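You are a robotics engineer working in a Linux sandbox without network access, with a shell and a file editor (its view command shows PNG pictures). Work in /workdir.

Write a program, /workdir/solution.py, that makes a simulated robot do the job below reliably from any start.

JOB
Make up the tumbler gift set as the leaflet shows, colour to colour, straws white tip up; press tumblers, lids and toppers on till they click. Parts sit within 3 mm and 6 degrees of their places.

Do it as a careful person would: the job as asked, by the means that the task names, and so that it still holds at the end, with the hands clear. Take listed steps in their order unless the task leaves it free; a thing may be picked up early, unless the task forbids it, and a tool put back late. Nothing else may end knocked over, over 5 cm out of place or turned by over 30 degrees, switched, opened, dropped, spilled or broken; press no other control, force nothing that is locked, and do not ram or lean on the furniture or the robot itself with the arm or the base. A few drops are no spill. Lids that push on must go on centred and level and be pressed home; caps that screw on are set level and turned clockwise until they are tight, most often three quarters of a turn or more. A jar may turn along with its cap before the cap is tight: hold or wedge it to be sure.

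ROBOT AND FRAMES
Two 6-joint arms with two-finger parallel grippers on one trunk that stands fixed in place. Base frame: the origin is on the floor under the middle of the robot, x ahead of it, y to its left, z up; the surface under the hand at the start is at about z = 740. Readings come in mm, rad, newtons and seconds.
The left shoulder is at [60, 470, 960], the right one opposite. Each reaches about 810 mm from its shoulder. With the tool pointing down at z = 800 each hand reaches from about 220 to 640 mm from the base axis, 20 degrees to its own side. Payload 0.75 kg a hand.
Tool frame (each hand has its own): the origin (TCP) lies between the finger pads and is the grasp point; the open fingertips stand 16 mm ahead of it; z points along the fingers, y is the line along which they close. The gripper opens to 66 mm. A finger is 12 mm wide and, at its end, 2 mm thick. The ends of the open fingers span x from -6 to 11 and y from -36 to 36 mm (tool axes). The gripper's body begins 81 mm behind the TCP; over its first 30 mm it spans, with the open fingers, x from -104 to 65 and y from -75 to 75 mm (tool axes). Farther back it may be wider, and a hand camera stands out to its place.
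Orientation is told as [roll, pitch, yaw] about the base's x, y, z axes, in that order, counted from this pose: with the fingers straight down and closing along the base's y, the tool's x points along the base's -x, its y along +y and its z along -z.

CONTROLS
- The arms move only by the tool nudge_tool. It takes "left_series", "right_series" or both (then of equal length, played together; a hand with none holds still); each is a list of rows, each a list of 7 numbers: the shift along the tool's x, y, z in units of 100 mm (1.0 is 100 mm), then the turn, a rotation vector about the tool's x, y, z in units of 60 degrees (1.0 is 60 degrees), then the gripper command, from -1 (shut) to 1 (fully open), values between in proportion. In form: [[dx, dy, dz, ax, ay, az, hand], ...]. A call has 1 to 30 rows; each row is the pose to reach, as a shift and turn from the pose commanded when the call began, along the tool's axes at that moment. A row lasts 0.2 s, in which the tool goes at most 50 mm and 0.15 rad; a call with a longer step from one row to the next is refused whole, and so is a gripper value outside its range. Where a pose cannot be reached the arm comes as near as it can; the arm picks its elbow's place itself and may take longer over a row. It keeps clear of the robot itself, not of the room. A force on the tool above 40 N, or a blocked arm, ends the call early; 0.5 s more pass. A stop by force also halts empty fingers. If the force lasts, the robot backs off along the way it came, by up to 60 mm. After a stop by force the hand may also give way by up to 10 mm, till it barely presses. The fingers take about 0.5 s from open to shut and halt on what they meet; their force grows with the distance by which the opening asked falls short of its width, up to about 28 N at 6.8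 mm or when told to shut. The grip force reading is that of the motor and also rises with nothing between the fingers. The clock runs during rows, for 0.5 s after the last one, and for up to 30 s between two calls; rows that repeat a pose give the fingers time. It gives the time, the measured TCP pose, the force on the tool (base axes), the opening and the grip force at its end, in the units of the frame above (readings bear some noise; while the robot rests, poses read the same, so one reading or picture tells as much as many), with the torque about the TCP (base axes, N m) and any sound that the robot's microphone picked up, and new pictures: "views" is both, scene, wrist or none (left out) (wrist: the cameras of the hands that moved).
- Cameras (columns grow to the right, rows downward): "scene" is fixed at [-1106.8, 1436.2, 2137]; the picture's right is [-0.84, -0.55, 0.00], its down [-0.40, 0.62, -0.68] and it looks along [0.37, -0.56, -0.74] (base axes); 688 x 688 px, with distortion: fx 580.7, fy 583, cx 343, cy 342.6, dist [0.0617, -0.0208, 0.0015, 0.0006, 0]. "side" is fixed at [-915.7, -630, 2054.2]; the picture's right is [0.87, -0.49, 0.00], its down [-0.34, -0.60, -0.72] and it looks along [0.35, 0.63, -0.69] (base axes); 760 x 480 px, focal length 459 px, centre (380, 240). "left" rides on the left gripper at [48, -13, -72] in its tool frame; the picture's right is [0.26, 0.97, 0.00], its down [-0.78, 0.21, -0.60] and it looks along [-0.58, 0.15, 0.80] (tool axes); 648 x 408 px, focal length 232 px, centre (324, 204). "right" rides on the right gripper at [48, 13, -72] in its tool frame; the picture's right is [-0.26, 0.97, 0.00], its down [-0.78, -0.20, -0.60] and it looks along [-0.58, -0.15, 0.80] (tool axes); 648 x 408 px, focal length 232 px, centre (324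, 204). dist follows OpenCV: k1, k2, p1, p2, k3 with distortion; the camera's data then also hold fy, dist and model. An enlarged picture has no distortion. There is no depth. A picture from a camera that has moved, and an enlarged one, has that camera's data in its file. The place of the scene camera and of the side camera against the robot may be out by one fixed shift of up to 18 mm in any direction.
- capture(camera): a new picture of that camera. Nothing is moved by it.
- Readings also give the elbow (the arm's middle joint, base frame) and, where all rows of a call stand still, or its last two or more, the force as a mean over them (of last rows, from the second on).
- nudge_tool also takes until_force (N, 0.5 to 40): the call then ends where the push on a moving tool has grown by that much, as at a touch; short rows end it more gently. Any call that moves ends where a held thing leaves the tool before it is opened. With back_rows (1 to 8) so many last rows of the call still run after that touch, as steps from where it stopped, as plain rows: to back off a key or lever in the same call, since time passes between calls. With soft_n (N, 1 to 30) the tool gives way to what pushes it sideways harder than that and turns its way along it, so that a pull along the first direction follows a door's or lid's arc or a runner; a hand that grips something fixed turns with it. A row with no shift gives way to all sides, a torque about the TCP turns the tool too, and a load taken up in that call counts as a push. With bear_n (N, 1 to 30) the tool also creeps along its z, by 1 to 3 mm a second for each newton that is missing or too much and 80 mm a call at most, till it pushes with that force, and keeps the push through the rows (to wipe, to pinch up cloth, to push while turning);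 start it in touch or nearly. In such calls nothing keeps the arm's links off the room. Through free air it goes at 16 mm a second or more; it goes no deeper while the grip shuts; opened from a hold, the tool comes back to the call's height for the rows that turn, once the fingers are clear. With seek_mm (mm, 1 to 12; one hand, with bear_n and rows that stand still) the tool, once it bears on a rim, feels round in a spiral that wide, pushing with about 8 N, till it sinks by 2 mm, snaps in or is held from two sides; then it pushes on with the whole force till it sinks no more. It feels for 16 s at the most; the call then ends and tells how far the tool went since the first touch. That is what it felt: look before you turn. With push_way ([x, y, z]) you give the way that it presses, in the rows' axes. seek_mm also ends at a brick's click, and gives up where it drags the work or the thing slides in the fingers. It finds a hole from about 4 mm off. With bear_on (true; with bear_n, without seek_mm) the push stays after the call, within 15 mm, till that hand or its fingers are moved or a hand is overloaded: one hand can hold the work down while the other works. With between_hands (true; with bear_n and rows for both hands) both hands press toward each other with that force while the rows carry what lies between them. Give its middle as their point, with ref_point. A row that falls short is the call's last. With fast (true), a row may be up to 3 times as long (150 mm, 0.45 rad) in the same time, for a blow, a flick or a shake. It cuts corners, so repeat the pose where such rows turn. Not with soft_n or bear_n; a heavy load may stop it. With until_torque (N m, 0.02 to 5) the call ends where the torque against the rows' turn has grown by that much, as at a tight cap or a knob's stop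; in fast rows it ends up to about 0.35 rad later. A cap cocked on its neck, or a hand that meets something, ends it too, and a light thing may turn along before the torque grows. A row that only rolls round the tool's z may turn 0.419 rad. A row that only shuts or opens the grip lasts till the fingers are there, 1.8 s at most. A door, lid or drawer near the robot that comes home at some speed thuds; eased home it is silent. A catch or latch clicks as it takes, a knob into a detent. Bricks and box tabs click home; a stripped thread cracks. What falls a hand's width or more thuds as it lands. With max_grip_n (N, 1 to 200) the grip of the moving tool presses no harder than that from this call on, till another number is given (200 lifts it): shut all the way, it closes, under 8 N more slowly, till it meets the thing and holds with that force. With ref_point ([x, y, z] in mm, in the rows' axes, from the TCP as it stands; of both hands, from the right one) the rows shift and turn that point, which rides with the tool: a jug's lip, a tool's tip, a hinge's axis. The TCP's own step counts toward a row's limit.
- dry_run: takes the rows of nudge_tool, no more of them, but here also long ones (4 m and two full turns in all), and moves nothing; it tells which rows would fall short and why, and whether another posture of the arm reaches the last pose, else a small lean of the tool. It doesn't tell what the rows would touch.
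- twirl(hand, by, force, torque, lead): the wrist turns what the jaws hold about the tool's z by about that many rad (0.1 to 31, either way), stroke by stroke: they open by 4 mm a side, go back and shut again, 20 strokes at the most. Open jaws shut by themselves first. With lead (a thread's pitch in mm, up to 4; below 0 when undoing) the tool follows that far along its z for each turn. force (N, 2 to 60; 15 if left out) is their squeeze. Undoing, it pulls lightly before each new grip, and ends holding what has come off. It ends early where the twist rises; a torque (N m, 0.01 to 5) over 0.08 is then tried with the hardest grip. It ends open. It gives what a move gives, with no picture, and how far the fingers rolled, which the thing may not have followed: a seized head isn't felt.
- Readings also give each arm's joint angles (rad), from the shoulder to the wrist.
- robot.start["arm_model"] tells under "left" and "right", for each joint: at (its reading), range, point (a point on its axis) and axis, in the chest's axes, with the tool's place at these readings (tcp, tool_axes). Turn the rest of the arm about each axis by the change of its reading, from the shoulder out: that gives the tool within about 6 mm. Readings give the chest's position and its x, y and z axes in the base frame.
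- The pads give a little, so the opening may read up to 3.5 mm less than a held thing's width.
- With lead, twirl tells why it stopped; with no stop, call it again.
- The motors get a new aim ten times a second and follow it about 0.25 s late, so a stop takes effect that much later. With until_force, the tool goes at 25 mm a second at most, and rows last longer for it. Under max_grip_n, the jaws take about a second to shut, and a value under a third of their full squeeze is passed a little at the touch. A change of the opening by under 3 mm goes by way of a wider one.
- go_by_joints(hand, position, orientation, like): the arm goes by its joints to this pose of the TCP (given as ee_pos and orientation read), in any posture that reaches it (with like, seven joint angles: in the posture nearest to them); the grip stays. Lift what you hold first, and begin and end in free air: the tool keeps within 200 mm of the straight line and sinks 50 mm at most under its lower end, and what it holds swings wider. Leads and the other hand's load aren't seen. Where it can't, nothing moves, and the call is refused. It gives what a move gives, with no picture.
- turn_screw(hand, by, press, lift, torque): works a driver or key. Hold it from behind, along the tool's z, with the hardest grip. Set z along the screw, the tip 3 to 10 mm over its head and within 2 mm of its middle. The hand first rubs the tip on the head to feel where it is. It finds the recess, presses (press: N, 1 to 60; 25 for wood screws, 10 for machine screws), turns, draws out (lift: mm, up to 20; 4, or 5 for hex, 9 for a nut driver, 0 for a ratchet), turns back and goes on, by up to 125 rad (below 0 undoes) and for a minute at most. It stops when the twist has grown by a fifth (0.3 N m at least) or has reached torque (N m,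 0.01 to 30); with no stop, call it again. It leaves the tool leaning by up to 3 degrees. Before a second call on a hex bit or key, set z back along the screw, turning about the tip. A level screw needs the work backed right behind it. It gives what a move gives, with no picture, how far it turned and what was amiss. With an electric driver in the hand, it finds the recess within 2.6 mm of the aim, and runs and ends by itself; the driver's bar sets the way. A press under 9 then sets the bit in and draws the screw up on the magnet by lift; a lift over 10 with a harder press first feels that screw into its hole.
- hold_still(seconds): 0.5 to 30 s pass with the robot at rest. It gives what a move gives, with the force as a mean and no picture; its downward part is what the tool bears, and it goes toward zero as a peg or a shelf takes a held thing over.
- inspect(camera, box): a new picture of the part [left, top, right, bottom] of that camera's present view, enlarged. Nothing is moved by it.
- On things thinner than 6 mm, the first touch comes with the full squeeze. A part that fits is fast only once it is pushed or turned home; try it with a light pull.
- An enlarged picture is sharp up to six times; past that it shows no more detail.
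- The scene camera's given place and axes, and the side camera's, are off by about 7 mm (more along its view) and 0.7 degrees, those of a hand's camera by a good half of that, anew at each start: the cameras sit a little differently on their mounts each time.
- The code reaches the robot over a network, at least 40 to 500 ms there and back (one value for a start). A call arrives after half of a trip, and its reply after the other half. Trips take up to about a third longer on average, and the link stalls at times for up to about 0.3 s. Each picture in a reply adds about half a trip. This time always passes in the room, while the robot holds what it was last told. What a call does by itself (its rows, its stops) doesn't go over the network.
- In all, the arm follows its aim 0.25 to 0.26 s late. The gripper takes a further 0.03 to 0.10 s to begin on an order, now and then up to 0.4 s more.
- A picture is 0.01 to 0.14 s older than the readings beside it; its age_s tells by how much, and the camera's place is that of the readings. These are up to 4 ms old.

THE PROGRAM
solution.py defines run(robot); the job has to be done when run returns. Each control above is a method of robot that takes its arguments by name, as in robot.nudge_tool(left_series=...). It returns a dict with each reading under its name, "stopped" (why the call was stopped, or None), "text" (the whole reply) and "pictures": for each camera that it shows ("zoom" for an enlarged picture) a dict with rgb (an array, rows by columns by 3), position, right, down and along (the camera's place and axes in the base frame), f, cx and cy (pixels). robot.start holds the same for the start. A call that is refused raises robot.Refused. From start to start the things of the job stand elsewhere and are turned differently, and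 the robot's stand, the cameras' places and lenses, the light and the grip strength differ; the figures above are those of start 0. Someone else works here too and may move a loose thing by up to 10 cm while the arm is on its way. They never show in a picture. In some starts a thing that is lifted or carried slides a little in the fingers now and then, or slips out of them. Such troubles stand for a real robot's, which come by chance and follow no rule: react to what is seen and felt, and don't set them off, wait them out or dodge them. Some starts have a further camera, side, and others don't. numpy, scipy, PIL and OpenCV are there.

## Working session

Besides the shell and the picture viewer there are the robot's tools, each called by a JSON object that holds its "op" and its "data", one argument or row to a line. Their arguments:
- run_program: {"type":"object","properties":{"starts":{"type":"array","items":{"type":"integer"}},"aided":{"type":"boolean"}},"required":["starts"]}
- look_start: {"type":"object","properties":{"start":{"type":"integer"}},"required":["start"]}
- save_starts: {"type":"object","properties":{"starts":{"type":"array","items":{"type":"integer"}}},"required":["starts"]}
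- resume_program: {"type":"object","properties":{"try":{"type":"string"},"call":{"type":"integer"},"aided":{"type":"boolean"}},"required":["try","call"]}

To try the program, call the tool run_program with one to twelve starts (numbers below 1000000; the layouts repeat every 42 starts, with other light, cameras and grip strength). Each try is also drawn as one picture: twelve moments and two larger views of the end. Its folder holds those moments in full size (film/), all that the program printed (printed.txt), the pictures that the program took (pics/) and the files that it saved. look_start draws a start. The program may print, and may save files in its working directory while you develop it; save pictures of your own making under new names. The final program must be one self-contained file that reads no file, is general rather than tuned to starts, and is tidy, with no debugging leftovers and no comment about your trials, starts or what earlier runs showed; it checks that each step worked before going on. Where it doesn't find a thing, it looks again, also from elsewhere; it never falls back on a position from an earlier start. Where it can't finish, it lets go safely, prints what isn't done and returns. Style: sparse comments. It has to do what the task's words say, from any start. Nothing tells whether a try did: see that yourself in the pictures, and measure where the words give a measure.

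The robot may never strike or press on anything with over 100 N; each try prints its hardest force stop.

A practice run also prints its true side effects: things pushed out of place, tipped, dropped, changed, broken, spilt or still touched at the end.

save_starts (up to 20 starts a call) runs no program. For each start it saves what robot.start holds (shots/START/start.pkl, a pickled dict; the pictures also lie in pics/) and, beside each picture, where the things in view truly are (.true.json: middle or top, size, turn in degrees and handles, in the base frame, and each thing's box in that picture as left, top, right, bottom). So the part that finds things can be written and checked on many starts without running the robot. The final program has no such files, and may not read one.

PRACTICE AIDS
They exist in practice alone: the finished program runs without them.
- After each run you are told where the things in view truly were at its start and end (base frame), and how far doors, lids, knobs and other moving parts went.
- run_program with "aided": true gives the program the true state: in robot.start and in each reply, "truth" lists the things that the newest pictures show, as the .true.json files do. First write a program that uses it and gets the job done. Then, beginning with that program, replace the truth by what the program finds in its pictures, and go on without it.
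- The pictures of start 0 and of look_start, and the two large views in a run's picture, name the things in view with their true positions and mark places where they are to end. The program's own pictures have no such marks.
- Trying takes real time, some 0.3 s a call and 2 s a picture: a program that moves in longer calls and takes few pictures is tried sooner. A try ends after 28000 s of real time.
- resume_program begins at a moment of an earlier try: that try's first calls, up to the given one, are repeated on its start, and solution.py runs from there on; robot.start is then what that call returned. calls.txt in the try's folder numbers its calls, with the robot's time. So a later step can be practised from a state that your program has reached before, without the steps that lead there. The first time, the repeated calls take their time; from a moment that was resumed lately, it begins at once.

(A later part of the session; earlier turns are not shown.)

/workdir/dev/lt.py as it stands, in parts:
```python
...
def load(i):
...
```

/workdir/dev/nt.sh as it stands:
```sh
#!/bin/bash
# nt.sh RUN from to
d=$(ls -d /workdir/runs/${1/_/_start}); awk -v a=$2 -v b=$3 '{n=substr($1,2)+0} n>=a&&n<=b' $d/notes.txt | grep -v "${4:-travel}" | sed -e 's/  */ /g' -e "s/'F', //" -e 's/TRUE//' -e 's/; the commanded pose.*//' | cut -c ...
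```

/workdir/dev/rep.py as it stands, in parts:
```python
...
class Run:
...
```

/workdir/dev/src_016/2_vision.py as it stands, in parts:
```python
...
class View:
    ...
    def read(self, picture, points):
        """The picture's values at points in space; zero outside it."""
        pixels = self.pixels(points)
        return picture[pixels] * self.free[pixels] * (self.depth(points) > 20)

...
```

```bash
cd /workdir; export OMP_NUM_THREADS=1 OPENBLAS_NUM_THREADS=1; cat dev/rep.py | head -60; cat dev/dbg.py; cat > /tmp/a.py <<'E'
exec(open('/workdir/dev/rep.py').read().split("if __name__")[0])
r=Run('016_0')
for n in range(488,498):
    c=r.log[n-1]
    print(n,c[0], {k:v for k,v in c[2].items() if k in ('right_ee_pos','right_joint angles','stopped')})
    if n in (492,493,494): print(c[2]['text'][:1500])
E
python3 /tmp/a.py
```

```text
exec(open('/workdir/dev/lib.py').read())
from PIL import Image
class A: pass
class Run:
    def __init__(s,name):
        s.dir=(glob.glob('/workdir/runs/'+name.replace('_','_start')) or glob.glob(f'/workdir/runs/{name}*'))[0]; s.D=pickle.load(open(s.dir+'/log.pkl','rb')); s.log=s.D['log']; s.looks=dict(s.D['looks'])
        files=[f for f in sorted(glob.glob(s.dir+'/pics/*.png'),key=lambda f:int(os.path.basename(f).split('_')[0])) if not os.path.basename(f).startswith('000') and not f.endswith(('scene.png','side.png'))]
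        calls=[i+1 for i,(n,k,o) in enumerate(s.log) for c in o['pictures'] if c not in('scene','side')]
        s.file=dict(zip(calls,files))
    def truth(s,n,first=False):
        T={}
        for _,k,o in s.log[:n]:
            for t in o.get('truth') or []: T[t['name']]=t
        return T
    def pic(s,n):
        p=dict(next(iter(s.log[n-1][2]['pictures'].values()))); p['rgb']=np.array(Image.open(s.file[n]).convert('RGB')); return p
    def at(s,n):
        d=pickle.loads(s.looks[n]); arms=[]
        for a in d['arms']:
            b=A(); b.__dict__.update(a); arms.append(b)
        w=World(arms)
        for kind,col,i,p,R,h,seated in d['things']:
            t=Thing(kind,col,i); t.p,t.R,t.holder,t.seated=p,R,None if h is None else arms[h],seated; w.things.append(t)
        for t,g in zip(w.things,d.get("last",[np.zeros(3)]*99)): t.last=g
        w.x,w.P=d['x'],d['P']
        return w,w.view(arms[d['arm']],s.pic(n)),[w.things[i] for i in d['want']]
if __name__=='__main__':
    r=Run(sys.argv[1]); ims=[]; raw='raw' in sys.argv; k=float(os.environ.get('K',1.2))
    for n in [int(a) for a in sys.argv[2:] if a.isdigit()] or sorted(r.looks):
        w,v,ts=r.at(n); print(n,[(str(t),w.fit(v,t)) for t in ts])
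        im=draw(w,v,ts,k) if not raw else cv2.resize(np.clip(v.image,0,255).astype(np.uint8),None,fx=k,fy=k,interpolation=cv2.INTER_CUBIC)[::-1,::-1,::-1].copy()
        im=cv2.resize(im,(int(648*k),int(408*k))); cv2.putText(im,str(n),(5,20),0,.7,(0,255,255),2); ims.append(im)
    sheet(ims,int(os.environ.get('C',2)))
import pickle, time, copy, os
np.set_printoptions(linewidth=200,suppress=True,precision=1)
class Debug:
    def __init__(s): s.looks=[]; s.servos=[]; s.log=[]; s.T={}; s.t0=time.time(); s.out=open('notes.txt','w') if os.environ.get('OFFLINE') is None else None
    def note(s,*a):
        a=[x*1000 if isinstance(x,np.ndarray) and x.shape==(6,) else x for x in a]
        print(f'[{len(s.log)}]',*a,file=s.out,flush=True)
    def force(s,arm): return 'F',np.array(s.last[arm.name+'_wrist_force']).tolist(),s.last[arm.name+'_gripper_force']
    def servo(s,arm,before,path,way,commands,free):
        s.servos.append(dict(n=len(s.log),side=arm.side,before=before,path=path,way=way,cmd=commands,q=arm.q,trim=arm.trim.copy(),free=free,payload=arm.payload,F=s.last[arm.name+'_wrist_force'],tq=s.last[arm.name+'_torque']))
    def look(s,job,view,things):
        s.looks.append((len(s.log),pickle.dumps(pack(job.world,view,things))))
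    def looked(s,job,view,fits):
        s.note('  look',view.arm.name[0],f'f{view.f:.0f}',' | '.join(f'{t} {f.seen} {f.share:.2f} {f.surprise:.0f}'+('' if matches(f) else ' !!') for t,f in fits.items()))
    def name(s,t): return 'gift stand' if t.kind=='stand' else t.colour+' '+{'tumbler':'skinny tumbler','lid':'straw lid','topper':'straw topper'}.get(t.kind,t.kind)
    def state(s,job,thing,tag):
        w=job.world; msg=''
        if s.aided:
            job.driver.call('capture',camera=(thing.holder or s.arm).name); a=s.T.get(s.name(thing)); b=s.T.get(s.name(job.base_of(thing)))
            msg=f"TRUE {a['centre']} z{a['foot_top_z']} tilt {a['tilt']} base {b['centre']} z{b['foot_top_z']} t{b['tilt']}"
        s.arm=thing.holder or s.arm
        s.note(' ',tag,'est off',w.pose(thing)[0]-job.seat(thing),'lean',w.pose(thing)[1][:2,2]/DEG,'click' if job.driver.clicked else '',s.force(s.arm),s.arm.gap,msg)
    def plan(s,job,thing,plan):
        h=plan.hold
        if h:
            a=job.world.pose(thing)[1][:,2]
            s.note(f'{thing}: {h.arm.name} cost {plan.cost:.1f} tilt {np.arctan2(-a@h.R[:,0],-a@h.R[:,2])/DEG:.0f} yaw {bearing(h.R[:,1])/DEG-90:.0f} h {h.height:.0f} axis z {a[2]:.2f} skew {h.skew/DEG:.0f}',plan.spot,plan.meeting and plan.meeting[0])
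        else:
            g=job.grip_of(thing); s.note(f'  held cost {plan.cost:.1f} tilt {g.tilt[0]/DEG:.0f} h {g.height[0]:.0f}',plan.spot,plan.meeting and plan.meeting[0],plan.taker and (plan.taker.height,plan.taker.R[:,2]))
    def located(s,job,thing):
        w=job.world; a=s.T.get(s.name(thing)) if s.aided else None
        s.note(f'located {thing}',*(['NOT'] if thing.p is None else [w.point(thing,thing.height/2),w.pose(thing)[1][:,2]*100]),a and f"TRUE {a['centre']} z{a['foot_top_z']} tilt {a['tilt']} yaw {a['yaw']}")
    def mishap(s,thing,m):
        import traceback
        s.note(f'MISHAP {thing}: {m}'+('' if isinstance(m,Mishap) else traceback.format_exc()))
    def save(s):
        pickle.dump(dict(looks=s.looks,servos=s.servos,log=s.log),open('log.pkl','wb')); print('calls',len(s.log),'wall',round(time.time()-s.t0),'sim',s.last['time_s'])
def pack(w,view,things):
    ix=lambda a:None if a is None else w.arms.index(a)
    return dict(x=w.x,P=w.P,arms=[dict(name=a.name,side=a.side,q=a.q,gap=a.gap,balance=a.balance) for a in w.arms],arm=ix(view.arm),
        things=[(t.kind,t.colour,t.slot.start,t.p,t.R,ix(t.holder),t.seated) for t in w.things],last=[t.last for t in w.things],want=[w.things.index(t) for t in things])
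DBG=Debug()
class Spy:
    open_last=0
    def __init__(s,robot):
        s.r=robot; s.start=robot.start; s.Refused=robot.Refused; DBG.aided='truth' in robot.start; s.seen(robot.start)
    def seen(s,o):
        if 'left_ee_pos' in o: DBG.last=o
        for t in o.get('truth') or []: DBG.T[t['name']]=t
    def __getattr__(s,name):
        def f(**k):
            if name=='nudge_tool' and s.open_last:
                for row in next(iter(k.values()))[-s.open_last:]: row[6]=1.0
                s.open_last=0
            t=time.time(); o=getattr(s.r,name)(**k); s.seen(o); d=dict(o); d['wall']=time.time()-t
            d['pictures']={c:{a:b for a,b in p.items() if a!='rgb'} for c,p in o.get('pictures',{}).items()}; DBG.log.append((name,k,d))
            odd=[l for l in o['text'].split('\n') if 'cx and cy' not in l and l!='taken' and l and not l.startswith(('left','right','chest','inspect','nudge_tool time','go_by_joints time','capture','time_s'))]
            if odd or o['stopped']: DBG.note('   TEXT',o['stopped'],odd)
            return o
        return f
488 capture {'stopped': None}
489 nudge_tool {'stopped': None, 'right_ee_pos': [379.1, -179.5, 838.5], 'right_joint angles': [0.822, 0.569, 0.0, 1.527, -0.188, 1.264, 1.466]}
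490 nudge_tool {'stopped': None, 'right_ee_pos': [355.3, -44.3, 801.8], 'right_joint angles': [0.764, 1.145, 0.0, 0.682, 0.553, 1.768, 0.977]}
491 capture {'stopped': None}
492 nudge_tool {'stopped': None, 'right_ee_pos': [356.5, -44.8, 777.2], 'right_joint angles': [0.768, 1.223, 0.0, 0.607, 0.534, 1.782, 1.005]}
time_s: 1139.8
left_ee_pos: [340.0, 501.4, 1052.9]
left_orientation: [0.026, -0.038, -0.002]
left_wrist_force: [-0.7, 0.2, 0.0]
left_torque: [-0.01, -0.01, -0.01]
left_finger_gap: 66.2
left_gripper_force: 0.1
left_joint angles: [-0.096, -0.281, 0.0, 1.892, -0.023, 1.491, -0.096]
left_elbow: [35.2, 469.2, 1261.6]
right_ee_pos: [356.5, -44.8, 777.2]
right_orientation: [-0.126, 0.698, -0.297]
right_wrist_force: [-4.5, -5.6, 2.8]
right_torque: [-0.01, 0.04, -0.09]
right_finger_gap: 22.5
right_gripper_force: 28.1
right_joint angles: [0.768, 1.223, 0.0, 0.607, 0.534, 1.782, 1.005]
right_elbow: [278.1, -260.6, 1003.4]
right hand out of reach, approached as far as the arm can: row 8 (row 8: joint 2 at its end (1 is at the shoulder); short by 5.0 mm and 0.017 rad)
right joints allow a turn about the tool's z of: [1.92, -4.014]
chest position: [-0.1, 0.2, 960.2]
chest axes: [[1.0, 0.0, 0.0], [0.0, 1.0, 0.0], [0.0, 0.0, 1.0]]
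493 nudge_tool {'stopped': None, 'right_ee_pos': [356.4, -44.8, 777.0], 'right_joint angles': [0.77, 1.225, 0.0, 0.606, 0.534, 1.782, 1.005]}
time_s: 1141.3
left_ee_pos: [340.0, 501.4, 1052.9]
left_orientation: [0.026, -0.038, -0.002]
left_wrist_force: [0.2, 0.0, 0.1]
left_mean force: [0.14, -0.09, -0.2]
left_torque: [0.04, 0.03, -0.04]
left_finger_gap: 66.2
left_gripper_force: 0.2
left_joint angles: [-0.096, -0.281, 0.0, 1.892, -0.023, 1.491, -0.096]
left_elbow: [35.2, 469.2, 1261.6]
right_ee_pos: [356.4, -44.8, 777.0]
right_orientation: [-0.126, 0.698, -0.297]
right_wrist_force: [-4.1, -6.0, 2.7]
right_mean force: [-5.01, -5.15, 2.98]
right_torque: [0.02, 0.03, -0.06]
right_finger_gap: 22.5
right_gripper_force: 27.8
right_joint angles: [0.77, 1.225, 0.0, 0.606, 0.534, 1.782, 1.005]
right_elbow: [278.1, -260.6, 1003.4]
left joints allow a turn about the tool's z of: [2.967, -3.142]
chest position: [-0.1, 0.2, 960.2]
chest axes: [[1.0, 0.0, 0.0], [0.0, 1.0, 0.0], [0.0, 0.0, 1.0]]
494 go_by_joints {'stopped': None, 'right_ee_pos': [356.3, -44.8, 776.8], 'right_joint angles': [0.77, 1.225, 0.0, 0.606, 0.534, 1.782, 1.005]}
time_s: 1142.4
left_ee_pos: [338.0, 501.4, 1054.0]
left_orientation: [0.025, -0.028, 0.0]
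left_wrist_force: [-3.8, -1.2, -5.3]
left_torque: [-0.01, -0.11, 0.06]
left_finger_gap: 66.2
left_gripper_force: 0.1
left_joint angles: [-0.096, -0.281, 0.0, 1.888, -0.023, 1.504, -0.096]
left_elbow: [35.2, 469.2, 1261.6]
right_ee_pos: [356.3, -44.8, 776.8]
right_orientation: [-0.126, 0.698, -0.297]
right_wrist_force: [-4.5, -6.0, 2.9]
right_torque: [0.03, 0.04, -0.06]
right_finger_gap: 22.5
right_gripper_force: 27.6
right_joint angles: [0.77, 1.225, 0.0, 0.606, 0.534, 1.782, 1.005]
right_elbow: [278.1, -260.6, 1003.4]
chest position: [-0.1, 0.2, 960.2]
chest axes: [[1.0, 0.0, 0.0], [0.0, 1.0, 0.0], [0.0, 0.0, 1.0]]
495 go_by_joints {'stopped': None, 'right_ee_pos': [348.7, -52.4, 776.0], 'right_joint angles': [0.77, 1.169, 0.0, 0.726, 0.529, 1.738, 0.981]}
496 nudge_tool {'stopped': None, 'right_ee_pos': [354.3, -43.9, 800.3], 'right_joint angles': [0.773, 1.197, 0.0, 0.586, 0.543, 1.836, 1.038]}
497 nudge_tool {'stopped': None, 'right_ee_pos': [359.4, -42.1, 807.5], 'right_joint angles': [0.771, 1.22, 0.0, 0.511, 0.539, 1.876, 1.063]}
```

```bash
cd /workdir; export OMP_NUM_THREADS=1 OPENBLAS_NUM_THREADS=1; python3 - <<'E'
import pickle
s=pickle.load(open('shots/0/start.pkl','rb'))
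for j in s['arm_model']['right']['joints'] if isinstance(s['arm_model']['right'],dict) and 'joints' in s['arm_model']['right'] else [s['arm_model']['right']]: print(j)
E
dev/nt.sh 016_0 470 520 | cut -c1-200; cat dev/ed.py; cat dev/fakeall.sh; grep -n "tried\|Grips\|grip_of" dev/src/* dev/dbg.py dev/fake.py
```

```text
{'at': [0.90687, 0.28955, 0.0, 1.35682, 0.00122, 1.51652, 0.90181], 'range': [[-3.05433, 3.05433], [-1.81514, 1.22173], [0.0, 0.0], [0.03491, 3.10669], [-3.05433, 3.05433], [-1.8326, 2.19911], [-3.05433, 3.05433]], 'point': [[60.0, -470.0, -48.1], [60.0, -470.0, 0.0], [60.0, -470.0, 0.0], [148.0, -357.6, 270.5], [270.8, -200.5, 255.4], [332.3, -122.0, 247.8], [330.8, -123.7, 143.1]], 'axis': [[0.0, 0.0, 1.0], [-0.7876, 0.6162, 0.0], [0.0, 0.0, 0.0], [-0.7876, 0.6162, 0.0], [0.6144, 0.7853, -0.0756], [-0.7875, 0.6163, 0.0012], [-0.0141, -0.016, -0.9998]], 'slides': [False, False, False, False, False, False, False], 'tcp': [329.6, -125.2, 48.1], 'tool_axes': [[-0.9999, -0.0041, 0.0133], [-0.0044, 0.9999, -0.016], [-0.0133, -0.016, -0.9998]]}
[471] sightings 0.83 [ 319.5 -310.5 752.8] [-1. -0.2 0.1] 0.08 [599.4 597.2 909. ] [ 0.5 -0.8 0. ] 0.24 [671.8 85.8 793.3] [-0.4 -0.9 0.2] 0.05 [748.6 264.7 783.6] [-0.6 0.7 0.4]
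[478] pose merit 231 [ 319.6 -311. 752.5] [-0.9 -0.2 0.3] ['88 0.85', '91 0.97', '91 0.96']
[478] pose merit -24 [ 322.1 -310.6 751.6] [ 1. 0.1 -0.1] ['79 0.47', '82 0.45', '91 0.45']
[478] pose merit -48 [ 320.7 -311.5 751.6] [-0.1 0. -1. ] ['76 0.29', '76 0.57', '76 0.20']
[478] pose merit -66 [ 320.9 -311.2 752.3] [0. 0. 1.] ['91 0.27', '88 0.38', '95 0.23']
[478] pose merit 226 [ 319.6 -311. 752.6] [-0.9 -0.2 0.3] ['88 0.85', '91 0.96', '91 0.95']
[478] pose merit -26 [ 321.9 -310.2 752.4] [ 1. 0.2 -0. ] ['80 0.46', '82 0.50', '90 0.39']
[478] pose merit -31 [ 320. -310.8 753.3] [-0.2 -0.4 -0.9] ['78 0.63', '82 0.41', '83 0.27']
[478] pose merit -54 [ 320.9 -311.2 755.5] [0. 0. 1.] ['93 0.34', '88 0.44', '95 0.22']
[478] pose merit 233 [ 319.5 -311.1 752.6] [-0.9 -0.2 0.3] ['88 0.86', '91 0.97', '91 0.95']
[478] pose merit -40 [ 321.9 -310.6 751.9] [ 1. 0.1 -0.1] ['82 0.43', '81 0.40', '92 0.46']
[478] pose merit 233 [ 319.5 -311.1 752.6] [-0.9 -0.2 0.3] ['88 0.86', '89 0.97', '91 0.96']
[478] pose merit -45 [ 321.8 -310.6 751.5] [ 1. 0.2 -0.2] ['80 0.38', '81 0.40', '79 0.47']
[478] located teal topper [ 319.5 -311.1 752.6] [-94.8 -18.2 26.1] None
[478] teal topper: right cost 19.1 tilt -39 yaw -9 h 16 axis z 0.26 skew -20 [342. -48. 742.] None
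[481] look r f470 teal topper 96 0.96 0
[483] look r f430 teal topper 95 0.94 1
[483] servo [-0.8 -1.8 -0.4]
[485] look r f400 teal topper 91 0.93 0
[485] servo [-0.2 1.3 0.7]
[486] gap 22.5 ([-0.7, 0.5, 0.3], 27.9)
[488] look r f232 teal topper 36 0.61 4
[488] held cost 7.8 tilt -40 h 16 [342. -48. 742.] None None
[491] look r f232 teal topper 38 0.76 2
[492] MISHAP teal topper: the right arm was stopped: out of reach
[496] held cost 11.5 tilt -40 h 18 [342. -48. 742.] None None
[498] look r f232 teal topper 38 0.87 2
[498] MISHAP teal topper: the right hand cannot reach there
[500] held cost 15.6 tilt -40 h 18 [342. -48. 742.] None None
[500] MISHAP teal topper: the right hand cannot reach there
[501] held cost 19.6 tilt -40 h 18 [342. -48. 742.] None None
[501] MISHAP teal topper: the right hand cannot reach there
[502] held cost 23.6 tilt -40 h 18 [342. -48. 742.] None None
[502] MISHAP teal topper: the right hand cannot reach there
[503] held cost 27.6 tilt -40 h 18 [342. -48. 742.] None None
[503] MISHAP teal topper: the right hand cannot reach there
[504] held cost 31.6 tilt -40 h 18 [342. -48. 742.] None None
[504] MISHAP teal topper: the right hand cannot reach there
[505] held cost 35.6 tilt -40 h 18 [342. -48. 742.] None None
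[505] MISHAP teal topper: the right hand cannot reach there
[508] look r f232 teal topper 35 0.94 1
[512] look r f232 teal topper 35 1.00 0
[512] pink topper: right cost 2.8 tilt 20 yaw 30 h 17 axis z 1.00 skew 0 [420. -12. 742.] None
[514] look r f506 pink topper 92 0.82 0
[516] look r f447 pink topper 94 0.93 0
[516] servo [ 1.3 -0.6 3.2]
[520] look r f396 pink topper 89 0.98 0
[520] servo [1.8 0.6 1.5]
def sub(f,a,b):
    f='/workdir/dev/'+(f if f.endswith('.py') else 'src/'+[x for x in __import__('os').listdir('/workdir/dev/src') if x.startswith(f)][0]); s=open(f).read(); assert s.count(a)==1,(f,s.count(a),a); open(f,'w').write(s.replace(a,b,1))
#!/bin/bash
export OMP_NUM_THREADS=1 OPENBLAS_NUM_THREADS=1
cd /workdir; echo $@ | tr ' ' '\n' | xargs -P2 -I{} sh -c "python3 dev/fake.py {} > /tmp/f$TAG{}.txt 2>&1"
dev/src/2_vision.py:36:        self.counts, self.tried, self.vantages = Counter(), [], []
dev/src/6_scout.py:167:        """Give a part whichever of these poses its outline fits best, if any; a lying one is also tried end for end."""
dev/src/7_plan.py:21:Grips = namedtuple('Grips', 'tilt height')
dev/src/7_plan.py:44:    return Grips(tilt[clear], height[clear])
dev/src/7_plan.py:65:    return sum(2.5 * ramp((R * hold.R).sum((-1, -2)), 2.4, 3) for hold in thing.tried if hold.arm is arm)
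dev/src/7_plan.py:85:    def grip_of(self, thing):
dev/src/7_plan.py:87:        return Grips(np.array([np.arctan2(-axis[0], -axis[2])]), np.array([self.world.grasped(thing)]))
dev/src/7_plan.py:131:            grips = self.grip_of(thing)
dev/src/7_plan.py:232:                again = np.array([(self.crowding(self.other(giver), thing, Grips(*grip), fresh).min(1) + onward[giver]).min()
dev/src/7_plan.py:235:            given = {i: Grips(grips.tilt[i], grips.height[i]) for i in np.argsort(costs)[:60] if costs[i] < np.inf}
dev/src/8_job.py:56:        thing.tried.append(hold)
dev/src/8_job.py:77:        thing.tried.pop()
dev/src/8_job.py:98:        R = attitude(yaw, self.grip_of(thing).tilt[0])
dev/src/8_job.py:114:        yaw = YAWS[self.ground_costs(arm, thing, self.grip_of(thing), spot).argmin()]
dev/src/8_job.py:129:        arm, grip, here = thing.holder, self.grip_of(thing), self.world.pose(thing)[0]
dev/src/8_job.py:201:        yaw = YAWS[self.seat_costs(arm, thing, self.grip_of(thing)).argmin()]
dev/dbg.py:29:            g=job.grip_of(thing); s.note(f'  held cost {plan.cost:.1f} tilt {g.tilt[0]/DEG:.0f} h {g.height[0]:.0f}',plan.spot,plan.meeting and plan.meeting[0],plan.taker and (plan.taker.height,plan.taker.R[:,2]))
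```

```bash
cd /workdir; cat dev/src/2_vision.py
```

```text
# ---------------------------------------------------------------- the parts

COLOURS = ('pink', 'teal', 'purple')
HUES = {'pink': (326, 21), 'teal': (177, 19), 'purple': (259, 22), 'wood': (26, 13), 'yellow': (49, 12)}
RING_PITCH = 86.0

# A part is a stack of tubes about its axis, told from the middle of its underside.
Piece = namedtuple('Piece', 'paint bore radius foot top bevel_foot bevel_top rough x', defaults=(0.0, 0.0, 1.0, 0.0))


def pieces_of(kind, colour):
    if kind == 'stand':
        return [Piece(c, 31.2, 35.3, 22, 30, x=RING_PITCH * (i - 1)) for i, c in enumerate(colour)]
    return {
        'boot': [Piece(colour, 0, 30, 0, 26, 1.5, 0.9)],
        'tumbler': [Piece('swirl', 0, 26.75, 0, 126.7, 1.5), Piece('plain', 24.6, 26.6, 126.7, 130),
                    Piece('mouth', 0, 23.6, 128.9, 129)],
        'lid': [Piece(colour, 0, 27, 8.4, 18), Piece('hidden', 0, 23.3, 0, 8.4)],
        'socket': [Piece('hidden', 5, 8, 0, 30)],
        'straw': [Piece(colour, 0, 4, 0, 145.5, 0.8), Piece('plain', 0, 4.1, 145.5, 164, rough=1.3),
                  Piece('hidden', 0, 3.9, 164, 164.8), Piece('black', 0, 3.0, 164.8, 164.9, rough=1.5)],
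        'topper': [Piece(colour, 0, 8.95, 0, 11, 0.3), Piece(colour, 0, 12, 11, 24.2, 2.9, 4.2, 3.0),
                   Piece('yellow', 0, 4.0, 24.6, 26.9, 0, 1.4, 1.5)],
    }[kind]


class Thing:
    def __init__(self, kind, colour, index):
        self.kind, self.colour = kind, colour
        self.slot = slice(index, index + 6)
        self.pieces = pieces_of(kind, colour)
        self.height = max(piece.top for piece in self.pieces)
        self.radius = max(piece.radius for piece in self.pieces)
        self.p = self.R = self.last = self.holder = None
        self.seated = self.clicked = False
        self.counts, self.tried, self.vantages = Counter(), [], []

    def __str__(self):
        return self.kind if self.kind == 'stand' else f'{self.colour} {self.kind}'


def piece_points(piece, margin=0.0, count=12, heights=2):
    """Rings of points about a piece, in the part's frame."""
    ring = spin(2, np.arange(count) * 2 * np.pi / count)[..., 0] * max(piece.radius + margin, 0)
    return np.vstack([ring + [piece.x, 0, z] for z in np.linspace(piece.foot, piece.top, heights)])


def piece_outline(piece, eye, spacing):
    """Points and outward normals of a piece's silhouette, seen from `eye` in the part's frame."""
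    r, a, b = piece.radius, piece.bevel_foot, piece.bevel_top
    bore = piece.bore * (piece.paint in COLOURS)
    corners = [(bore, piece.foot), (r - a, piece.foot), (r, piece.foot + a), (r, piece.top - b), (r - b, piece.top)]
    corners += [(bore + 1.5, piece.top), (bore, piece.top - 1.5)] if bore else [(0, piece.top)]
    corners = np.array(list(dict.fromkeys(corners)), float)
    faces = unit((np.roll(corners, -1, 0) - corners)[:, ::-1] * [1, -1])
    centre = np.array([piece.x, 0, 0])
    eye = eye - centre
    angles = np.linspace(0, 2 * np.pi, int(np.clip(2 * np.pi * r / spacing, 16, 72)), endpoint=False)
    radial = np.stack([np.cos(angles), np.sin(angles), 0 * angles], 1)
    points, normals = [], []
    for i, (reach, z) in enumerate(corners):
        if reach > 0:
            ring = reach * radial + z * UP
            before, after = (f[0] * radial + f[1] * UP for f in (faces[i - 1], faces[i]))
            s, t = ((eye - ring) * before).sum(1), ((eye - ring) * after).sum(1)
            points.append(ring[s * t < 0])
            normals.append((before * abs(t)[:, None] + after * abs(s)[:, None])[s * t < 0])
    length = piece.top - b - piece.foot - a
    if norm(eye[:2]) > r + 1 and length > 2:
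        count = int(np.clip(length / spacing, 1, 30))
        heights = piece.foot + a + (np.arange(count) + 0.5) * length / count
        for way in (1, -1):
            angle = np.arctan2(eye[1], eye[0]) + way * np.arccos(r / norm(eye[:2]))
            out = np.array([np.cos(angle), np.sin(angle), 0])
            points.append(r * out + np.outer(heights, UP))
            normals.append(np.tile(out, (count, 1)))
    return np.concatenate(points) + centre, unit(np.concatenate(normals))


def entries(offset, rays, axis, bore, radius, foot, top):
    """How far rays go before they enter tubes, from origins at `offset` from the tubes; inf where they miss."""
    height, climb = (offset * axis).sum(-1), (rays * axis).sum(-1) + 1e-12
    a, b = 1 - climb ** 2 + 1e-12, (rays * offset).sum(-1) - height * climb
    c = (offset ** 2).sum(-1) - height ** 2
    ends = (foot - height) / climb, (top - height) / climb
    with np.errstate(invalid='ignore'):
        outer, inner = (np.sqrt(b * b - a * (c - r ** 2)) for r in (radius, bore))
        enter = np.maximum(np.minimum(*ends), (-b - outer) / a)
        leave = np.minimum(np.maximum(*ends), (-b + outer) / a)
        enter = np.where(abs(enter * a + b) < inner, (-b + inner) / a, enter)
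        return np.where((enter < leave) & (enter > 0), enter, np.inf)


def first_hits(eye, rays, tubes, skip=None):
    """Index of the tube that each ray meets first, or -1."""
    centre = np.array([p + R[:, 0] * piece.x for _, piece, p, R in tubes])
    axis = np.array([R[:, 2] for *_, R in tubes])
    enter = entries(eye - centre, rays[:, None], axis, *np.array([piece[1:5] for _, piece, *_ in tubes], float).T)
    enter[:, np.arange(len(tubes)) == skip] = np.inf
    return np.where(np.isfinite(enter.min(1)), enter.argmin(1), -1)


# ---------------------------------------------------------------- pictures


def tint(image, colour):
    a = image[..., 0] - (image[..., 1] + image[..., 2]) / 2
    b = (image[..., 1] - image[..., 2]) * 0.866
    chroma = np.hypot(a, b)
    hue, width = HUES[colour]
    off = abs((np.arctan2(b, a) / DEG - hue + 180) % 360 - 180)
    return ramp(off, 1.3 * width, 0.7 * width) * ramp(chroma / (image.max(-1) + 1), 0.15, 0.3) * ramp(chroma, 6, 14)


def white_balance(rgb):
    image = rgb.astype(np.float32)
    high, low = image.max(2), image.min(2)
    grey = image[(high > 90) & (high < 245) & (high - low < 0.25 * high)]
    if len(grey) < 500:
        return np.ones(3, np.float32)
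    return 1 / np.median(grey / grey.mean(1, keepdims=True), 0)


def closed(mask, gap):
    size = 2 * int(gap / 2) + 3
    return cv2.morphologyEx(mask, cv2.MORPH_CLOSE, np.ones((size, size), np.uint8))


def sample(image, uv):
    uv = uv.astype(np.float32)
    return cv2.remap(image, uv[..., 0], uv[..., 1], cv2.INTER_LINEAR, borderMode=cv2.BORDER_REPLICATE)


class View:
    """A hand camera's picture. The filter keeps its place p and axes R up to date."""

    def __init__(self, arm, picture):
        self.arm, self.q = arm, arm.q.copy()
        self.rgb, self.f = picture['rgb'], picture['f']
        self.centre = np.array([picture['cx'], picture['cy']]) - 0.5
        self.p = self.R = self.free = self.hands = None
        self.tints = {}

    @property
    def image(self):
        return cv2.transform(self.rgb.astype(np.float32), np.diag(self.arm.balance))

    def tint(self, colour):
        if colour not in self.tints:
            self.tints[colour] = np.rint(255 * tint(cv2.GaussianBlur(self.image, (0, 0), 0.7), colour)).astype(np.uint8)
        return self.tints[colour] / np.float32(255)

    def field(self, paint, colour, scale):
        """A picture that is high where the paint shows."""
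        if paint in ('mouth', 'plain'):
            return -5 * np.log(self.image.mean(2) + 15)
        if paint == 'black':
            return ramp(self.image.max(2), 90, 45)
        if paint == 'swirl':
            return closed(self.tint(colour), 10 * scale)
        return self.tint(paint)

    def depth(self, points):
        return (points - self.p) @ self.R[:, 2]

    def project(self, points):
        d = (points - self.p) @ self.R
        return self.centre + self.f * d[..., :2] / np.maximum(d[..., 2:], 1)

    def mask(self, hulls):
        """Mark as hidden what is dark and lies where the hands should be, and note how far off they are."""
        hands = np.full(self.rgb.shape[:2], 9999, np.int16)
        for hull in sorted(hulls, key=lambda hull: -self.depth(hull).min()):
            if self.depth(hull).max() > 10:
                corners = np.clip(self.project(hull), -20000, 20000).astype(np.int32)
                cv2.fillConvexPoly(hands, cv2.convexHull(corners), self.depth(hull).min())
        smooth = cv2.blur(self.image, (3, 3))
        hidden = (cv2.erode(hands, np.ones((5, 5))) < 9999) & (smooth.max(2) < 85) & (np.ptp(smooth, axis=2) < 40)
        hidden[[0, -1]] = hidden[:, [0, -1]] = True
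        hands[[0, -1]] = hands[:, [0, -1]] = 0
        self.free = 1 - cv2.dilate(hidden.astype(np.uint8), np.ones((9, 9)))
        self.hands = cv2.erode(hands, np.ones((13, 13)))

    def pixels(self, points):
        uv = np.rint(np.clip(self.project(points), 0, np.array(self.free.shape[::-1]) - 1)).astype(int)
        return uv[..., 1], uv[..., 0]

    def read(self, picture, points):
        """The picture's values at points in space; zero outside it."""
        pixels = self.pixels(points)
        return picture[pixels] * self.free[pixels] * (self.depth(points) > 20)

    def sees(self, points):
        pixels, depth = self.pixels(points), self.depth(points)
        return (depth > 20) & ((self.free[pixels] > 0) | (depth < self.hands[pixels] - 3))

    def edges(self, uv, normal, paint, colour, window, scale):
        """Offsets along the normals to the best edge of that paint, and where one was found."""
        margin = int(max(7, 6.5 * scale))
        steps = np.arange(-round(2 * window) - margin, round(2 * window) + margin + 1) / 2
        lines = uv[:, None] + steps[:, None] * normal[:, None]
        image, tangent = self.image, (normal[:, ::-1] * [1, -1])[:, None]
        strip = sum(sample(image, lines + k * tangent) for k in (-1, 0, 1)) / 3
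        change = 2 * np.gradient(strip, axis=1)
        rise = change.mean(2)
        whole = np.sqrt(((change - rise[..., None]) ** 2).sum(2) + 0.3 * rise ** 2)
        own = tint(strip, paint if paint in HUES else colour or 'wood')

        def at(values, *shifts):
            return np.max([values[:, margin + k:len(steps) - margin + k] for k in shifts], 0)

        def calm(way):
            return 1 / (1 + (at(whole, *way * np.arange(5, margin)) / 3.5) ** 2)

        strength = np.maximum(at(rise, 0), 0) / 2 if paint == 'black' else at(whole, 0)
        if paint in HUES:
            score = at(own, -3, -5) * at(1 - own, 5, 6)
        elif paint == 'black':
            score = ramp(at(strip.max(2), -4), 80, 50)
        elif paint == 'mouth':
            score = 2 * calm(-1) * ramp(at(strip.max(2), -5), 160, 100)
        elif paint == 'swirl':
            score = 1.5 * calm(1) * (1 - at(own, 5))
        else:
            score = np.maximum(1.5 * calm(1), at(own, 5)) * (1 - at(own, -5))
        steps = steps[margin:-margin]
        score = score * strength * np.exp(-0.5 * (steps / window) ** 2)
        score[:, 1:-1] *= (strength[:, 1:-1] >= strength[:, 2:]) & (strength[:, 1:-1] >= strength[:, :-2])
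        best, rows = score[:, 1:-1].argmax(1) + 1, np.arange(len(uv))
        a, b, c = (strength[rows, best + k] for k in (-1, 0, 1))
        return steps[best] + 0.25 * np.clip((a - c) / (a - 2 * b + c - 1e-6), -1, 1), score[rows, best] > 2.5

    def best_shift(self, uv, normal, field, spread, width):
        """The shift in the picture that puts `field` inside an outline and not outside it."""
        reach = min(3 * np.sqrt(np.linalg.eigvalsh(spread)[-1]) + 1, 60)
        ticks = np.linspace(-reach, reach, 2 * int(min(reach, 20)) + 1)
        shifts = np.stack(np.meshgrid(ticks, ticks), -1).reshape(-1, 2)
        width = max(width, 0.6 * (ticks[1] - ticks[0]))
        field = cv2.GaussianBlur(field, (0, 0), 0.6 * width)
        points = uv + shifts[:, None]
        score = np.clip(sample(field, points - width * normal) - sample(field, points + width * normal), -1, 1).mean(1)
        unlikely = (shifts @ np.linalg.inv(spread + np.eye(2)) * shifts).sum(1)
        return shifts[(score - 0.008 * unlikely).argmax()]


# ---------------------------------------------------------------- the filter

ARM_SPREAD = np.r_[np.array([0.8, 0.8, 0.8, 2.5, 2.5, 3.0]) * DEG, np.array([0.1, 0.15, 0.4, 0.4]) * DEG,
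                   4, 4, 4, [0.25 * DEG] * 3, [0.9] * 3, [0.18 * DEG] * 3]
OFFSET, FLEX, MOUNT, DRIFT = slice(0, 6), slice(6, 10), slice(10, 16), slice(16, 22)

Outline = namedtuple('Outline', 'paint points normals rough', defaults=(1.0,))
Fit = namedtuple('Fit', 'seen share surprise')
MATCH = 0.45


def matches(fit, least=MATCH):
    return fit.seen >= 8 and fit.share > least and fit.surprise < 40


class World:
    """Each arm's joint offsets, flex, camera mount and drift, and the pose of every thing."""

    def __init__(self, arms):
        self.arms = arms
        self.things = []
        self.x = np.zeros(2 * len(ARM_SPREAD))
        self.P = np.diag(np.tile(ARM_SPREAD, 2) ** 2)
        self.drifted_at = {arm: arm.q for arm in arms}

    def add(self, kind, colour):
        thing = Thing(kind, colour, len(self.x))
        self.x, self.P = np.pad(self.x, (0, 6)), np.pad(self.P, (0, 6))
        self.things.append(thing)
        return thing

    def known(self):
        return [thing for thing in self.things if thing.p is not None]

    def part(self, arm, which):
        start = self.arms.index(arm) * len(ARM_SPREAD)
        return slice(start + which.start, start + which.stop)

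    def bend(self, arm, q):
        load = gravity(arm.side, q)
        return self.x[self.part(arm, OFFSET)] + load * np.pad(self.x[self.part(arm, FLEX)], 1)

    def chain(self, arm, q):
        """Where the arm truly is when its joints read q."""
        chain = forward(arm.side, q + self.bend(arm, q))
        drift = self.x[self.part(arm, DRIFT)]
        return chain._replace(p=chain.p + drift[:3], R=rotation(drift[3:]) @ chain.R)

    def tool(self, arm):
        return self.chain(arm, arm.q)[:2]

    def joints(self, arm, p, R):
        """The readings at which the tool truly has this pose."""
        drift = self.x[self.part(arm, DRIFT)]
        true = inverse(arm.side, p - drift[:3], rotation(-drift[3:]) @ R)
        return true - self.bend(arm, true - self.bend(arm, true))

    def camera(self, arm, q):
        p, R = self.chain(arm, q)[:2]
        place, axes = camera_mount(arm.side)
        mount = self.x[self.part(arm, MOUNT)]
        return p + R @ (place + mount[:3]), R @ rotation(mount[3:]) @ axes

    def local(self, thing):
        change = self.x[thing.slot]
        return thing.p + change[:3], rotation(change[3:]) @ thing.R

    def pose(self, thing):
        p, R = self.local(thing)
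        if thing.holder:
            at, axes = self.tool(thing.holder)
            return at + axes @ p, axes @ R
        return p, R

    def point(self, thing, height):
        p, R = self.pose(thing)
        return p + R[:, 2] * height

    def grasped(self, thing):
        """How far up its axis a held part has the grasp point."""
        p, R = self.local(thing)
        return (GRIP - p) @ R[:, 2]

    def stands(self, thing):
        return self.pose(thing)[1][2, 2] > np.cos(15 * DEG)

    def solid(self, thing, margin=0.0):
        """Points whose convex hull holds the thing."""
        p, R = self.pose(thing)
        if thing.kind == 'stand':
            return p + np.array(list(itertools.product((-130, 130), (-61, 61), (0, 30)))) @ R.T
        return p + np.vstack([piece_points(piece, margin) for piece in thing.pieces]) @ R.T

    def scene(self):
        return [(thing, self.pose(thing), self.solid(thing)) for thing in self.known() if not thing.holder]

    def put(self, thing, p, R, spread, holder=None, pivot=0.0):
        """Start a thing's estimate afresh, in the base frame or in the holder's tool frame."""
        thing.p, thing.R, thing.holder = np.array(p, float), R, holder
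        self.x[thing.slot] = self.P[thing.slot] = self.P[:, thing.slot] = 0
        self.loosen(thing, spread, pivot)

    def tie(self, thing, base, p, spread, pivot=0.0):
        """Stand a thing upright at p, with an estimate that follows that of its base."""
        self.put(thing, p, np.eye(3), spread, pivot=pivot)
        follow = carried(np.eye(6), p - self.pose(base)[0])
        self.P[thing.slot] += follow @ self.P[base.slot]
        self.P[:, thing.slot] += self.P[:, base.slot] @ follow.T

    def forget(self, thing):
        thing.last = self.point(thing, thing.height / 2)
        thing.p, thing.holder, thing.seated = None, None, False

    def loosen(self, thing, spread, pivot=0.0):
        twists = carried(np.diag(np.array(spread, float) * [1, 1, 1, DEG, DEG, DEG]), -pivot * thing.R[:, 2])
        self.P[thing.slot, thing.slot] += twists @ twists.T

    def slacken(self, thing, amount):
        """A held part may have shifted between the fingers; a round topper may also have rolled."""
        turns = [3.5, 3.5, 1.0] if thing.kind == 'topper' else [0.4, 1.5, 0.4]
        self.loosen(thing, amount * np.r_[1.0, 0.2, 1.0, turns], self.grasped(thing))

    def jostle(self, things, spread):
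        """These things may have shifted as one."""
        shifts = np.zeros((len(self.x), 2))
        for thing in things:
            shifts[thing.slot][:2] = spread * np.eye(2)
        self.P += shifts @ shifts.T

    def drift(self, arm, q, at_least=0.0):
        """The part of the arm's error that no model holds is renewed as the arm moves."""
        before, now = forward(arm.side, self.drifted_at[arm]), forward(arm.side, q)
        way = norm(now.p - before.p) + 200 * norm(rotvec(now.R @ before.R.T))
        keep = np.exp(-max(way + 4, at_least) / 250)
        part = self.part(arm, DRIFT)
        self.x[part] *= keep
        self.P[part] *= keep
        self.P[:, part] *= keep
        self.P[part, part] += np.diag(ARM_SPREAD[DRIFT] ** 2) * (1 - keep ** 2)
        self.drifted_at[arm] = q

    def hand_twists(self, arm, q, point):
        chain = self.chain(arm, q)
        joints = np.vstack([levers(arm.side, chain, point).T, chain.axes.T])
        twists = np.zeros((6, len(self.x)))
        twists[:, self.part(arm, OFFSET)] = joints
        twists[:, self.part(arm, FLEX)] = (joints * gravity(arm.side, q))[:, 1:5]
        twists[:, self.part(arm, DRIFT)] = carried(np.eye(6), point - chain.p)
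        return twists, np.kron(np.eye(2), chain.R)

    def thing_twists(self, thing, point):
        twists, turned = np.zeros((6, len(self.x))), np.eye(6)
        if thing.holder:
            twists, turned = self.hand_twists(thing.holder, thing.holder.q, point)
        twists[:, thing.slot] = carried(turned, point - self.pose(thing)[0])
        return twists

    def twists(self, view, thing, point):
        """How a thing (None: the camera's own fingers) moves against the camera with the state."""
        twists, turned = self.hand_twists(view.arm, view.q, point)
        twists = self.thing_twists(thing, point) - twists if thing else 0 * twists
        twists[:, self.part(view.arm, MOUNT)] = -carried(turned, point - view.p)
        return twists

    def doubt(self, thing, base, point):
        """Size and heading of the greatest level uncertainty between two things at a point."""
        twists = (self.thing_twists(thing, point) - self.thing_twists(base, point))[:2]
        sizes, ways = np.linalg.eigh(twists @ self.P @ twists.T)
        return np.sqrt(sizes[1]), np.arctan2(ways[1, 1], ways[0, 1])

    def aim(self, view):
        view.p, view.R = self.camera(view.arm, view.q)

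    def view(self, arm, picture):
        view = View(arm, picture)
        self.aim(view)
        hulls = []
        for other in self.arms:
            chain = self.chain(other, other.q)
            parts = finger_hulls(other.gap)
            if other is not arm:
                parts += [np.array(list(itertools.product(*block))) for block in hand_blocks(other.side)]
                parts = [part + 4 * np.sign(part - part.mean(0)) for part in parts]
            hulls += [chain.p + part @ chain.R.T for part in parts]
        view.mask(hulls)
        return view

    def outlines(self, view, thing):
        """The stretches of a thing's silhouette that nothing hides and that stand out."""
        tubes = [(other, piece, *pose) for other in self.known() for pose in [self.pose(other)]
                 for piece in other.pieces]
        shades = np.array([other.colour if piece.paint == 'swirl' else piece.paint
                           for other, piece, *_ in tubes] + [''])
        found = []
        for i, (other, piece, p, R) in enumerate(tubes):
            if other is not thing or piece.paint == 'hidden':
                continue
            pixel = max(view.depth(p + R @ [piece.x, 0, (piece.foot + piece.top) / 2]), 40) / view.f
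            if piece.paint == 'plain' and pixel > 0.8 or piece.radius < 3 * pixel:
                continue
            points, normals = piece_outline(piece, (view.p - p) @ R, 5 * pixel)
            points, normals = p + points @ R.T, normals @ R.T
            inner = first_hits(view.p, unit(points - normals - view.p), tubes)
            outer = first_hits(view.p, unit(points + max(1.5, 3 * pixel) * normals - view.p), tubes,
                               None if piece.bore else i)
            keep = view.sees(points) & (inner == i) & (shades[outer] != shades[i])
            if piece.paint == 'swirl':
                keep &= (shades[outer] != 'plain') & (shades[outer] != 'mouth')
            if keep.any():
                found.append(Outline(piece.paint, points[keep], normals[keep], piece.rough))
        return found

    def finger_outlines(self, view):
        p, R = self.chain(view.arm, view.q)[:2]
        found = []
        for (a, b, out), way in itertools.product(FINGER_EDGES, (1, -1)):
            a, b = (p + R @ ((np.array(end) + [0, view.arm.gap / 2, 0]) * [1, way, 1]) for end in (a, b))
            normal = unit(np.cross(a - view.p, b - view.p))
            normal *= np.sign(normal @ R @ (np.array(out) * [1, way, 1]))
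            found.append(Outline('black', a + np.outer(np.linspace(0.12, 0.88, 8), b - a), np.tile(normal, (8, 1))))
        return found

    def fit(self, view, thing, least=MATCH):
        """Fit a thing's outline to a picture; a fit that matches updates the filter."""
        before, tries = self.x, []
        leads = thing and {'tumbler': ['mouth', 'plain', 'swirl'], 'straw': ['any', thing.colour]}.get(thing.kind)
        for lead in (leads or ['any']) + [None]:
            self.x = before
            tries.append(self.descend(view, thing, lead) + (self.x,))
            if matches(tries[-1][0], 0.7) or tries[0][0].seen < 6:
                break
        result, update, self.x = max(tries, key=lambda option: option[0].share - option[0].surprise / 200)
        if matches(result, least):
            self.P = self.P - update[0] @ update[1] @ update[0].T
            self.P = (self.P + self.P.T) / 2
        else:
            self.x = before
        self.aim(view)
        return result

    def refit(self, view, thing):
        """Fit a held part anew: slid down in the fingers or, if it has been astray, end for end."""
        (p, R), before = self.local(thing), (self.x, self.P, thing.p, thing.R)
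        down = unit(self.tool(thing.holder)[1][2] * [-1, 0, -1])
        starts = [(p + slide * down, R) for slide in range(0, 36, 5)]
        if thing.last is not None and thing.kind in ('tumbler', 'straw'):
            starts += [(p + (thing.height + slide) * R[:, 2], R * [1, -1, -1]) for slide in range(-12, 13, 4)]
        trials = [(8, None, before)]
        for p, R in starts:
            self.x, self.P = before[0].copy(), before[1].copy()
            self.put(thing, p, R, [0] * 6, thing.holder)
            self.slacken(thing, 4)
            fit = self.fit(view, thing, 0.6)
            DBG.note('    refit', p, R[:, 2], f'{fit.seen} {fit.share:.2f} {fit.surprise:.0f}')  #D
            if matches(fit, 0.6):
                trials.append((fit.seen * (2 * fit.share - 1) - fit.surprise / 4, fit, (self.x, self.P, p, R)))
        _, fit, (self.x, self.P, thing.p, thing.R) = max(trials, key=lambda trial: trial[0])
        self.aim(view)
        return fit

    def descend(self, view, thing, lead):
        """Shift the outline of the leading paint as a whole, then let it close in on the edges."""
        before, result, update = self.x, Fit(0, 0.0, 0.0), None
        for window in (None if lead else 6, 4, 2.5, 2):
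            self.aim(view)
            outlines = self.outlines(view, thing) if thing else self.finger_outlines(view)
            seen = sum(len(o.points) for o in outlines)
            if seen < 6:
                return Fit(seen, 0.0, 0.0), None
            if not window:
                leading = [o for o in outlines if o.paint == lead and len(o.points) > 25]
                outlines = leading or [o for o in outlines if o.paint not in ('plain', 'yellow')]
            origin = self.pose(thing)[0] if thing else view.p
            twists = self.twists(view, thing, origin)
            spread = twists @ self.P @ twists.T
            rows = self.edge_rows(view, thing, outlines, origin, spread, window)
            if rows is None:
                continue
            in_hand = thing is not None and thing.holder is view.arm
            depth = (self.point(thing, self.grasped(thing)) - view.p) * 0.3 / thing.radius if in_hand else np.zeros(3)
            information, pull, share = solve_edges(rows, spread, twists @ (self.x - before), depth)
            gain = np.linalg.inv(np.eye(6) + information @ spread)
            self.x = before + self.P @ twists.T @ gain @ pull
            result = Fit(seen, share, gain @ pull @ spread @ gain @ pull)
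            update = self.P @ twists.T, gain @ information
        return result, update

    def edge_rows(self, view, thing, outlines, origin, spread, window):
        """For each outline: offsets in pixels, their gradients, validity, scale and roughness."""
        rows = []
        for paint, points, normals, rough in outlines:
            uv, normal = view.project(points), unit((normals @ view.R)[:, :2])
            d = (points - view.p) @ view.R
            scale = view.f / np.median(d[:, 2])
            slope = np.c_[normal, -(normal * d[:, :2]).sum(1) / d[:, 2]] * view.f / d[:, 2:] @ view.R.T
            gradient = np.c_[slope, np.cross(points - origin, slope)]
            if window:
                offsets, found = view.edges(uv, normal, paint, thing and thing.colour,
                                            window * max(1, scale / 2.5), scale)
            elif thing and len(uv) >= 6:
                across = scale * view.R[:, :2].T @ carried(np.eye(6), points.mean(0) - origin)[:3]
                shift = view.best_shift(uv, normal, view.field(paint, thing.colour, scale),
                                        across @ spread @ across.T, 1.2 if thing.kind == 'stand' else 2.0)
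                offsets, found, scale = normal @ shift, np.ones(len(uv), bool), 2 * scale + 6
            else:
                continue
            rows.append((offsets, gradient, found, scale * rough, rough))
        return rows or None

    def find_mount(self, view):
        """Place the camera on its hand by the edges of the open fingers."""
        ticks = np.arange(-14, 14.1, 1.5)
        shifts = np.array(list(itertools.product(ticks, repeat=3)))
        R = self.chain(view.arm, view.q).R
        dark = cv2.GaussianBlur(ramp(view.image.max(2), 95, 55).astype(np.float32), (0, 0), 1.5)
        score = -0.013 * (shifts ** 2).sum(1)
        for _, points, normals, _ in self.finger_outlines(view):
            uv, normal = view.project(points - (shifts @ R.T)[:, None]), unit((normals @ view.R)[:, :2])
            score += (sample(dark, uv - 3 * normal) - sample(dark, uv + 3 * normal)).sum(1)
        self.x[self.part(view.arm, MOUNT)][:3] += shifts[score.argmax()]
        return matches(self.fit(view, None))


def solve_edges(rows, spread, moved, depth):
    """Robustly boil edge offsets down to information on the relative pose.

    Each outline may be a little off and a little fat or thin, and the whole may seem off by `depth`.
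    """
    offsets, gradient, found = (np.concatenate([row[k] for row in rows]) for k in range(3))
    group = np.concatenate([np.full(len(row[0]), i) for i, row in enumerate(rows)])
    scales, rough = np.array([row[3:] for row in rows]).T
    slack = np.c_[0.12 * rough[group, None] * gradient[:, :3], (0.25 + 0.08 * scales)[group]]
    slack = (slack[:, None] * np.eye(len(rows))[group][..., None]).reshape(len(group), -1)
    slack = np.c_[slack, gradient[:, :3] @ depth]
    design, wanted = np.c_[gradient, slack], offsets + gradient @ moved
    tolerance = np.maximum(0.9, 0.3 * scales)[group]
    base = found / (0.55 * tolerance) ** 2 / np.maximum(1, np.bincount(group) / 14)[group]
    misfit = offsets / 2
    for _ in range(4):
        weight = base / (1 + (misfit / tolerance) ** 2) ** 2
        square, pull = design.T @ (design * weight[:, None]), design.T @ (weight * wanted)
        loose = np.linalg.inv(square[6:, 6:] + np.eye(slack.shape[1]))
        information = square[:6, :6] - square[:6, 6:] @ loose @ square[6:, :6]
        firm = pull[:6] - square[:6, 6:] @ loose @ pull[6:]
        step = spread @ np.linalg.solve(np.eye(6) + information @ spread, firm)
        misfit = wanted - design @ np.r_[step, loose @ (pull[6:] - square[6:, :6] @ step)]
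    return information, firm, (found & (abs(misfit) < tolerance)).mean()
```

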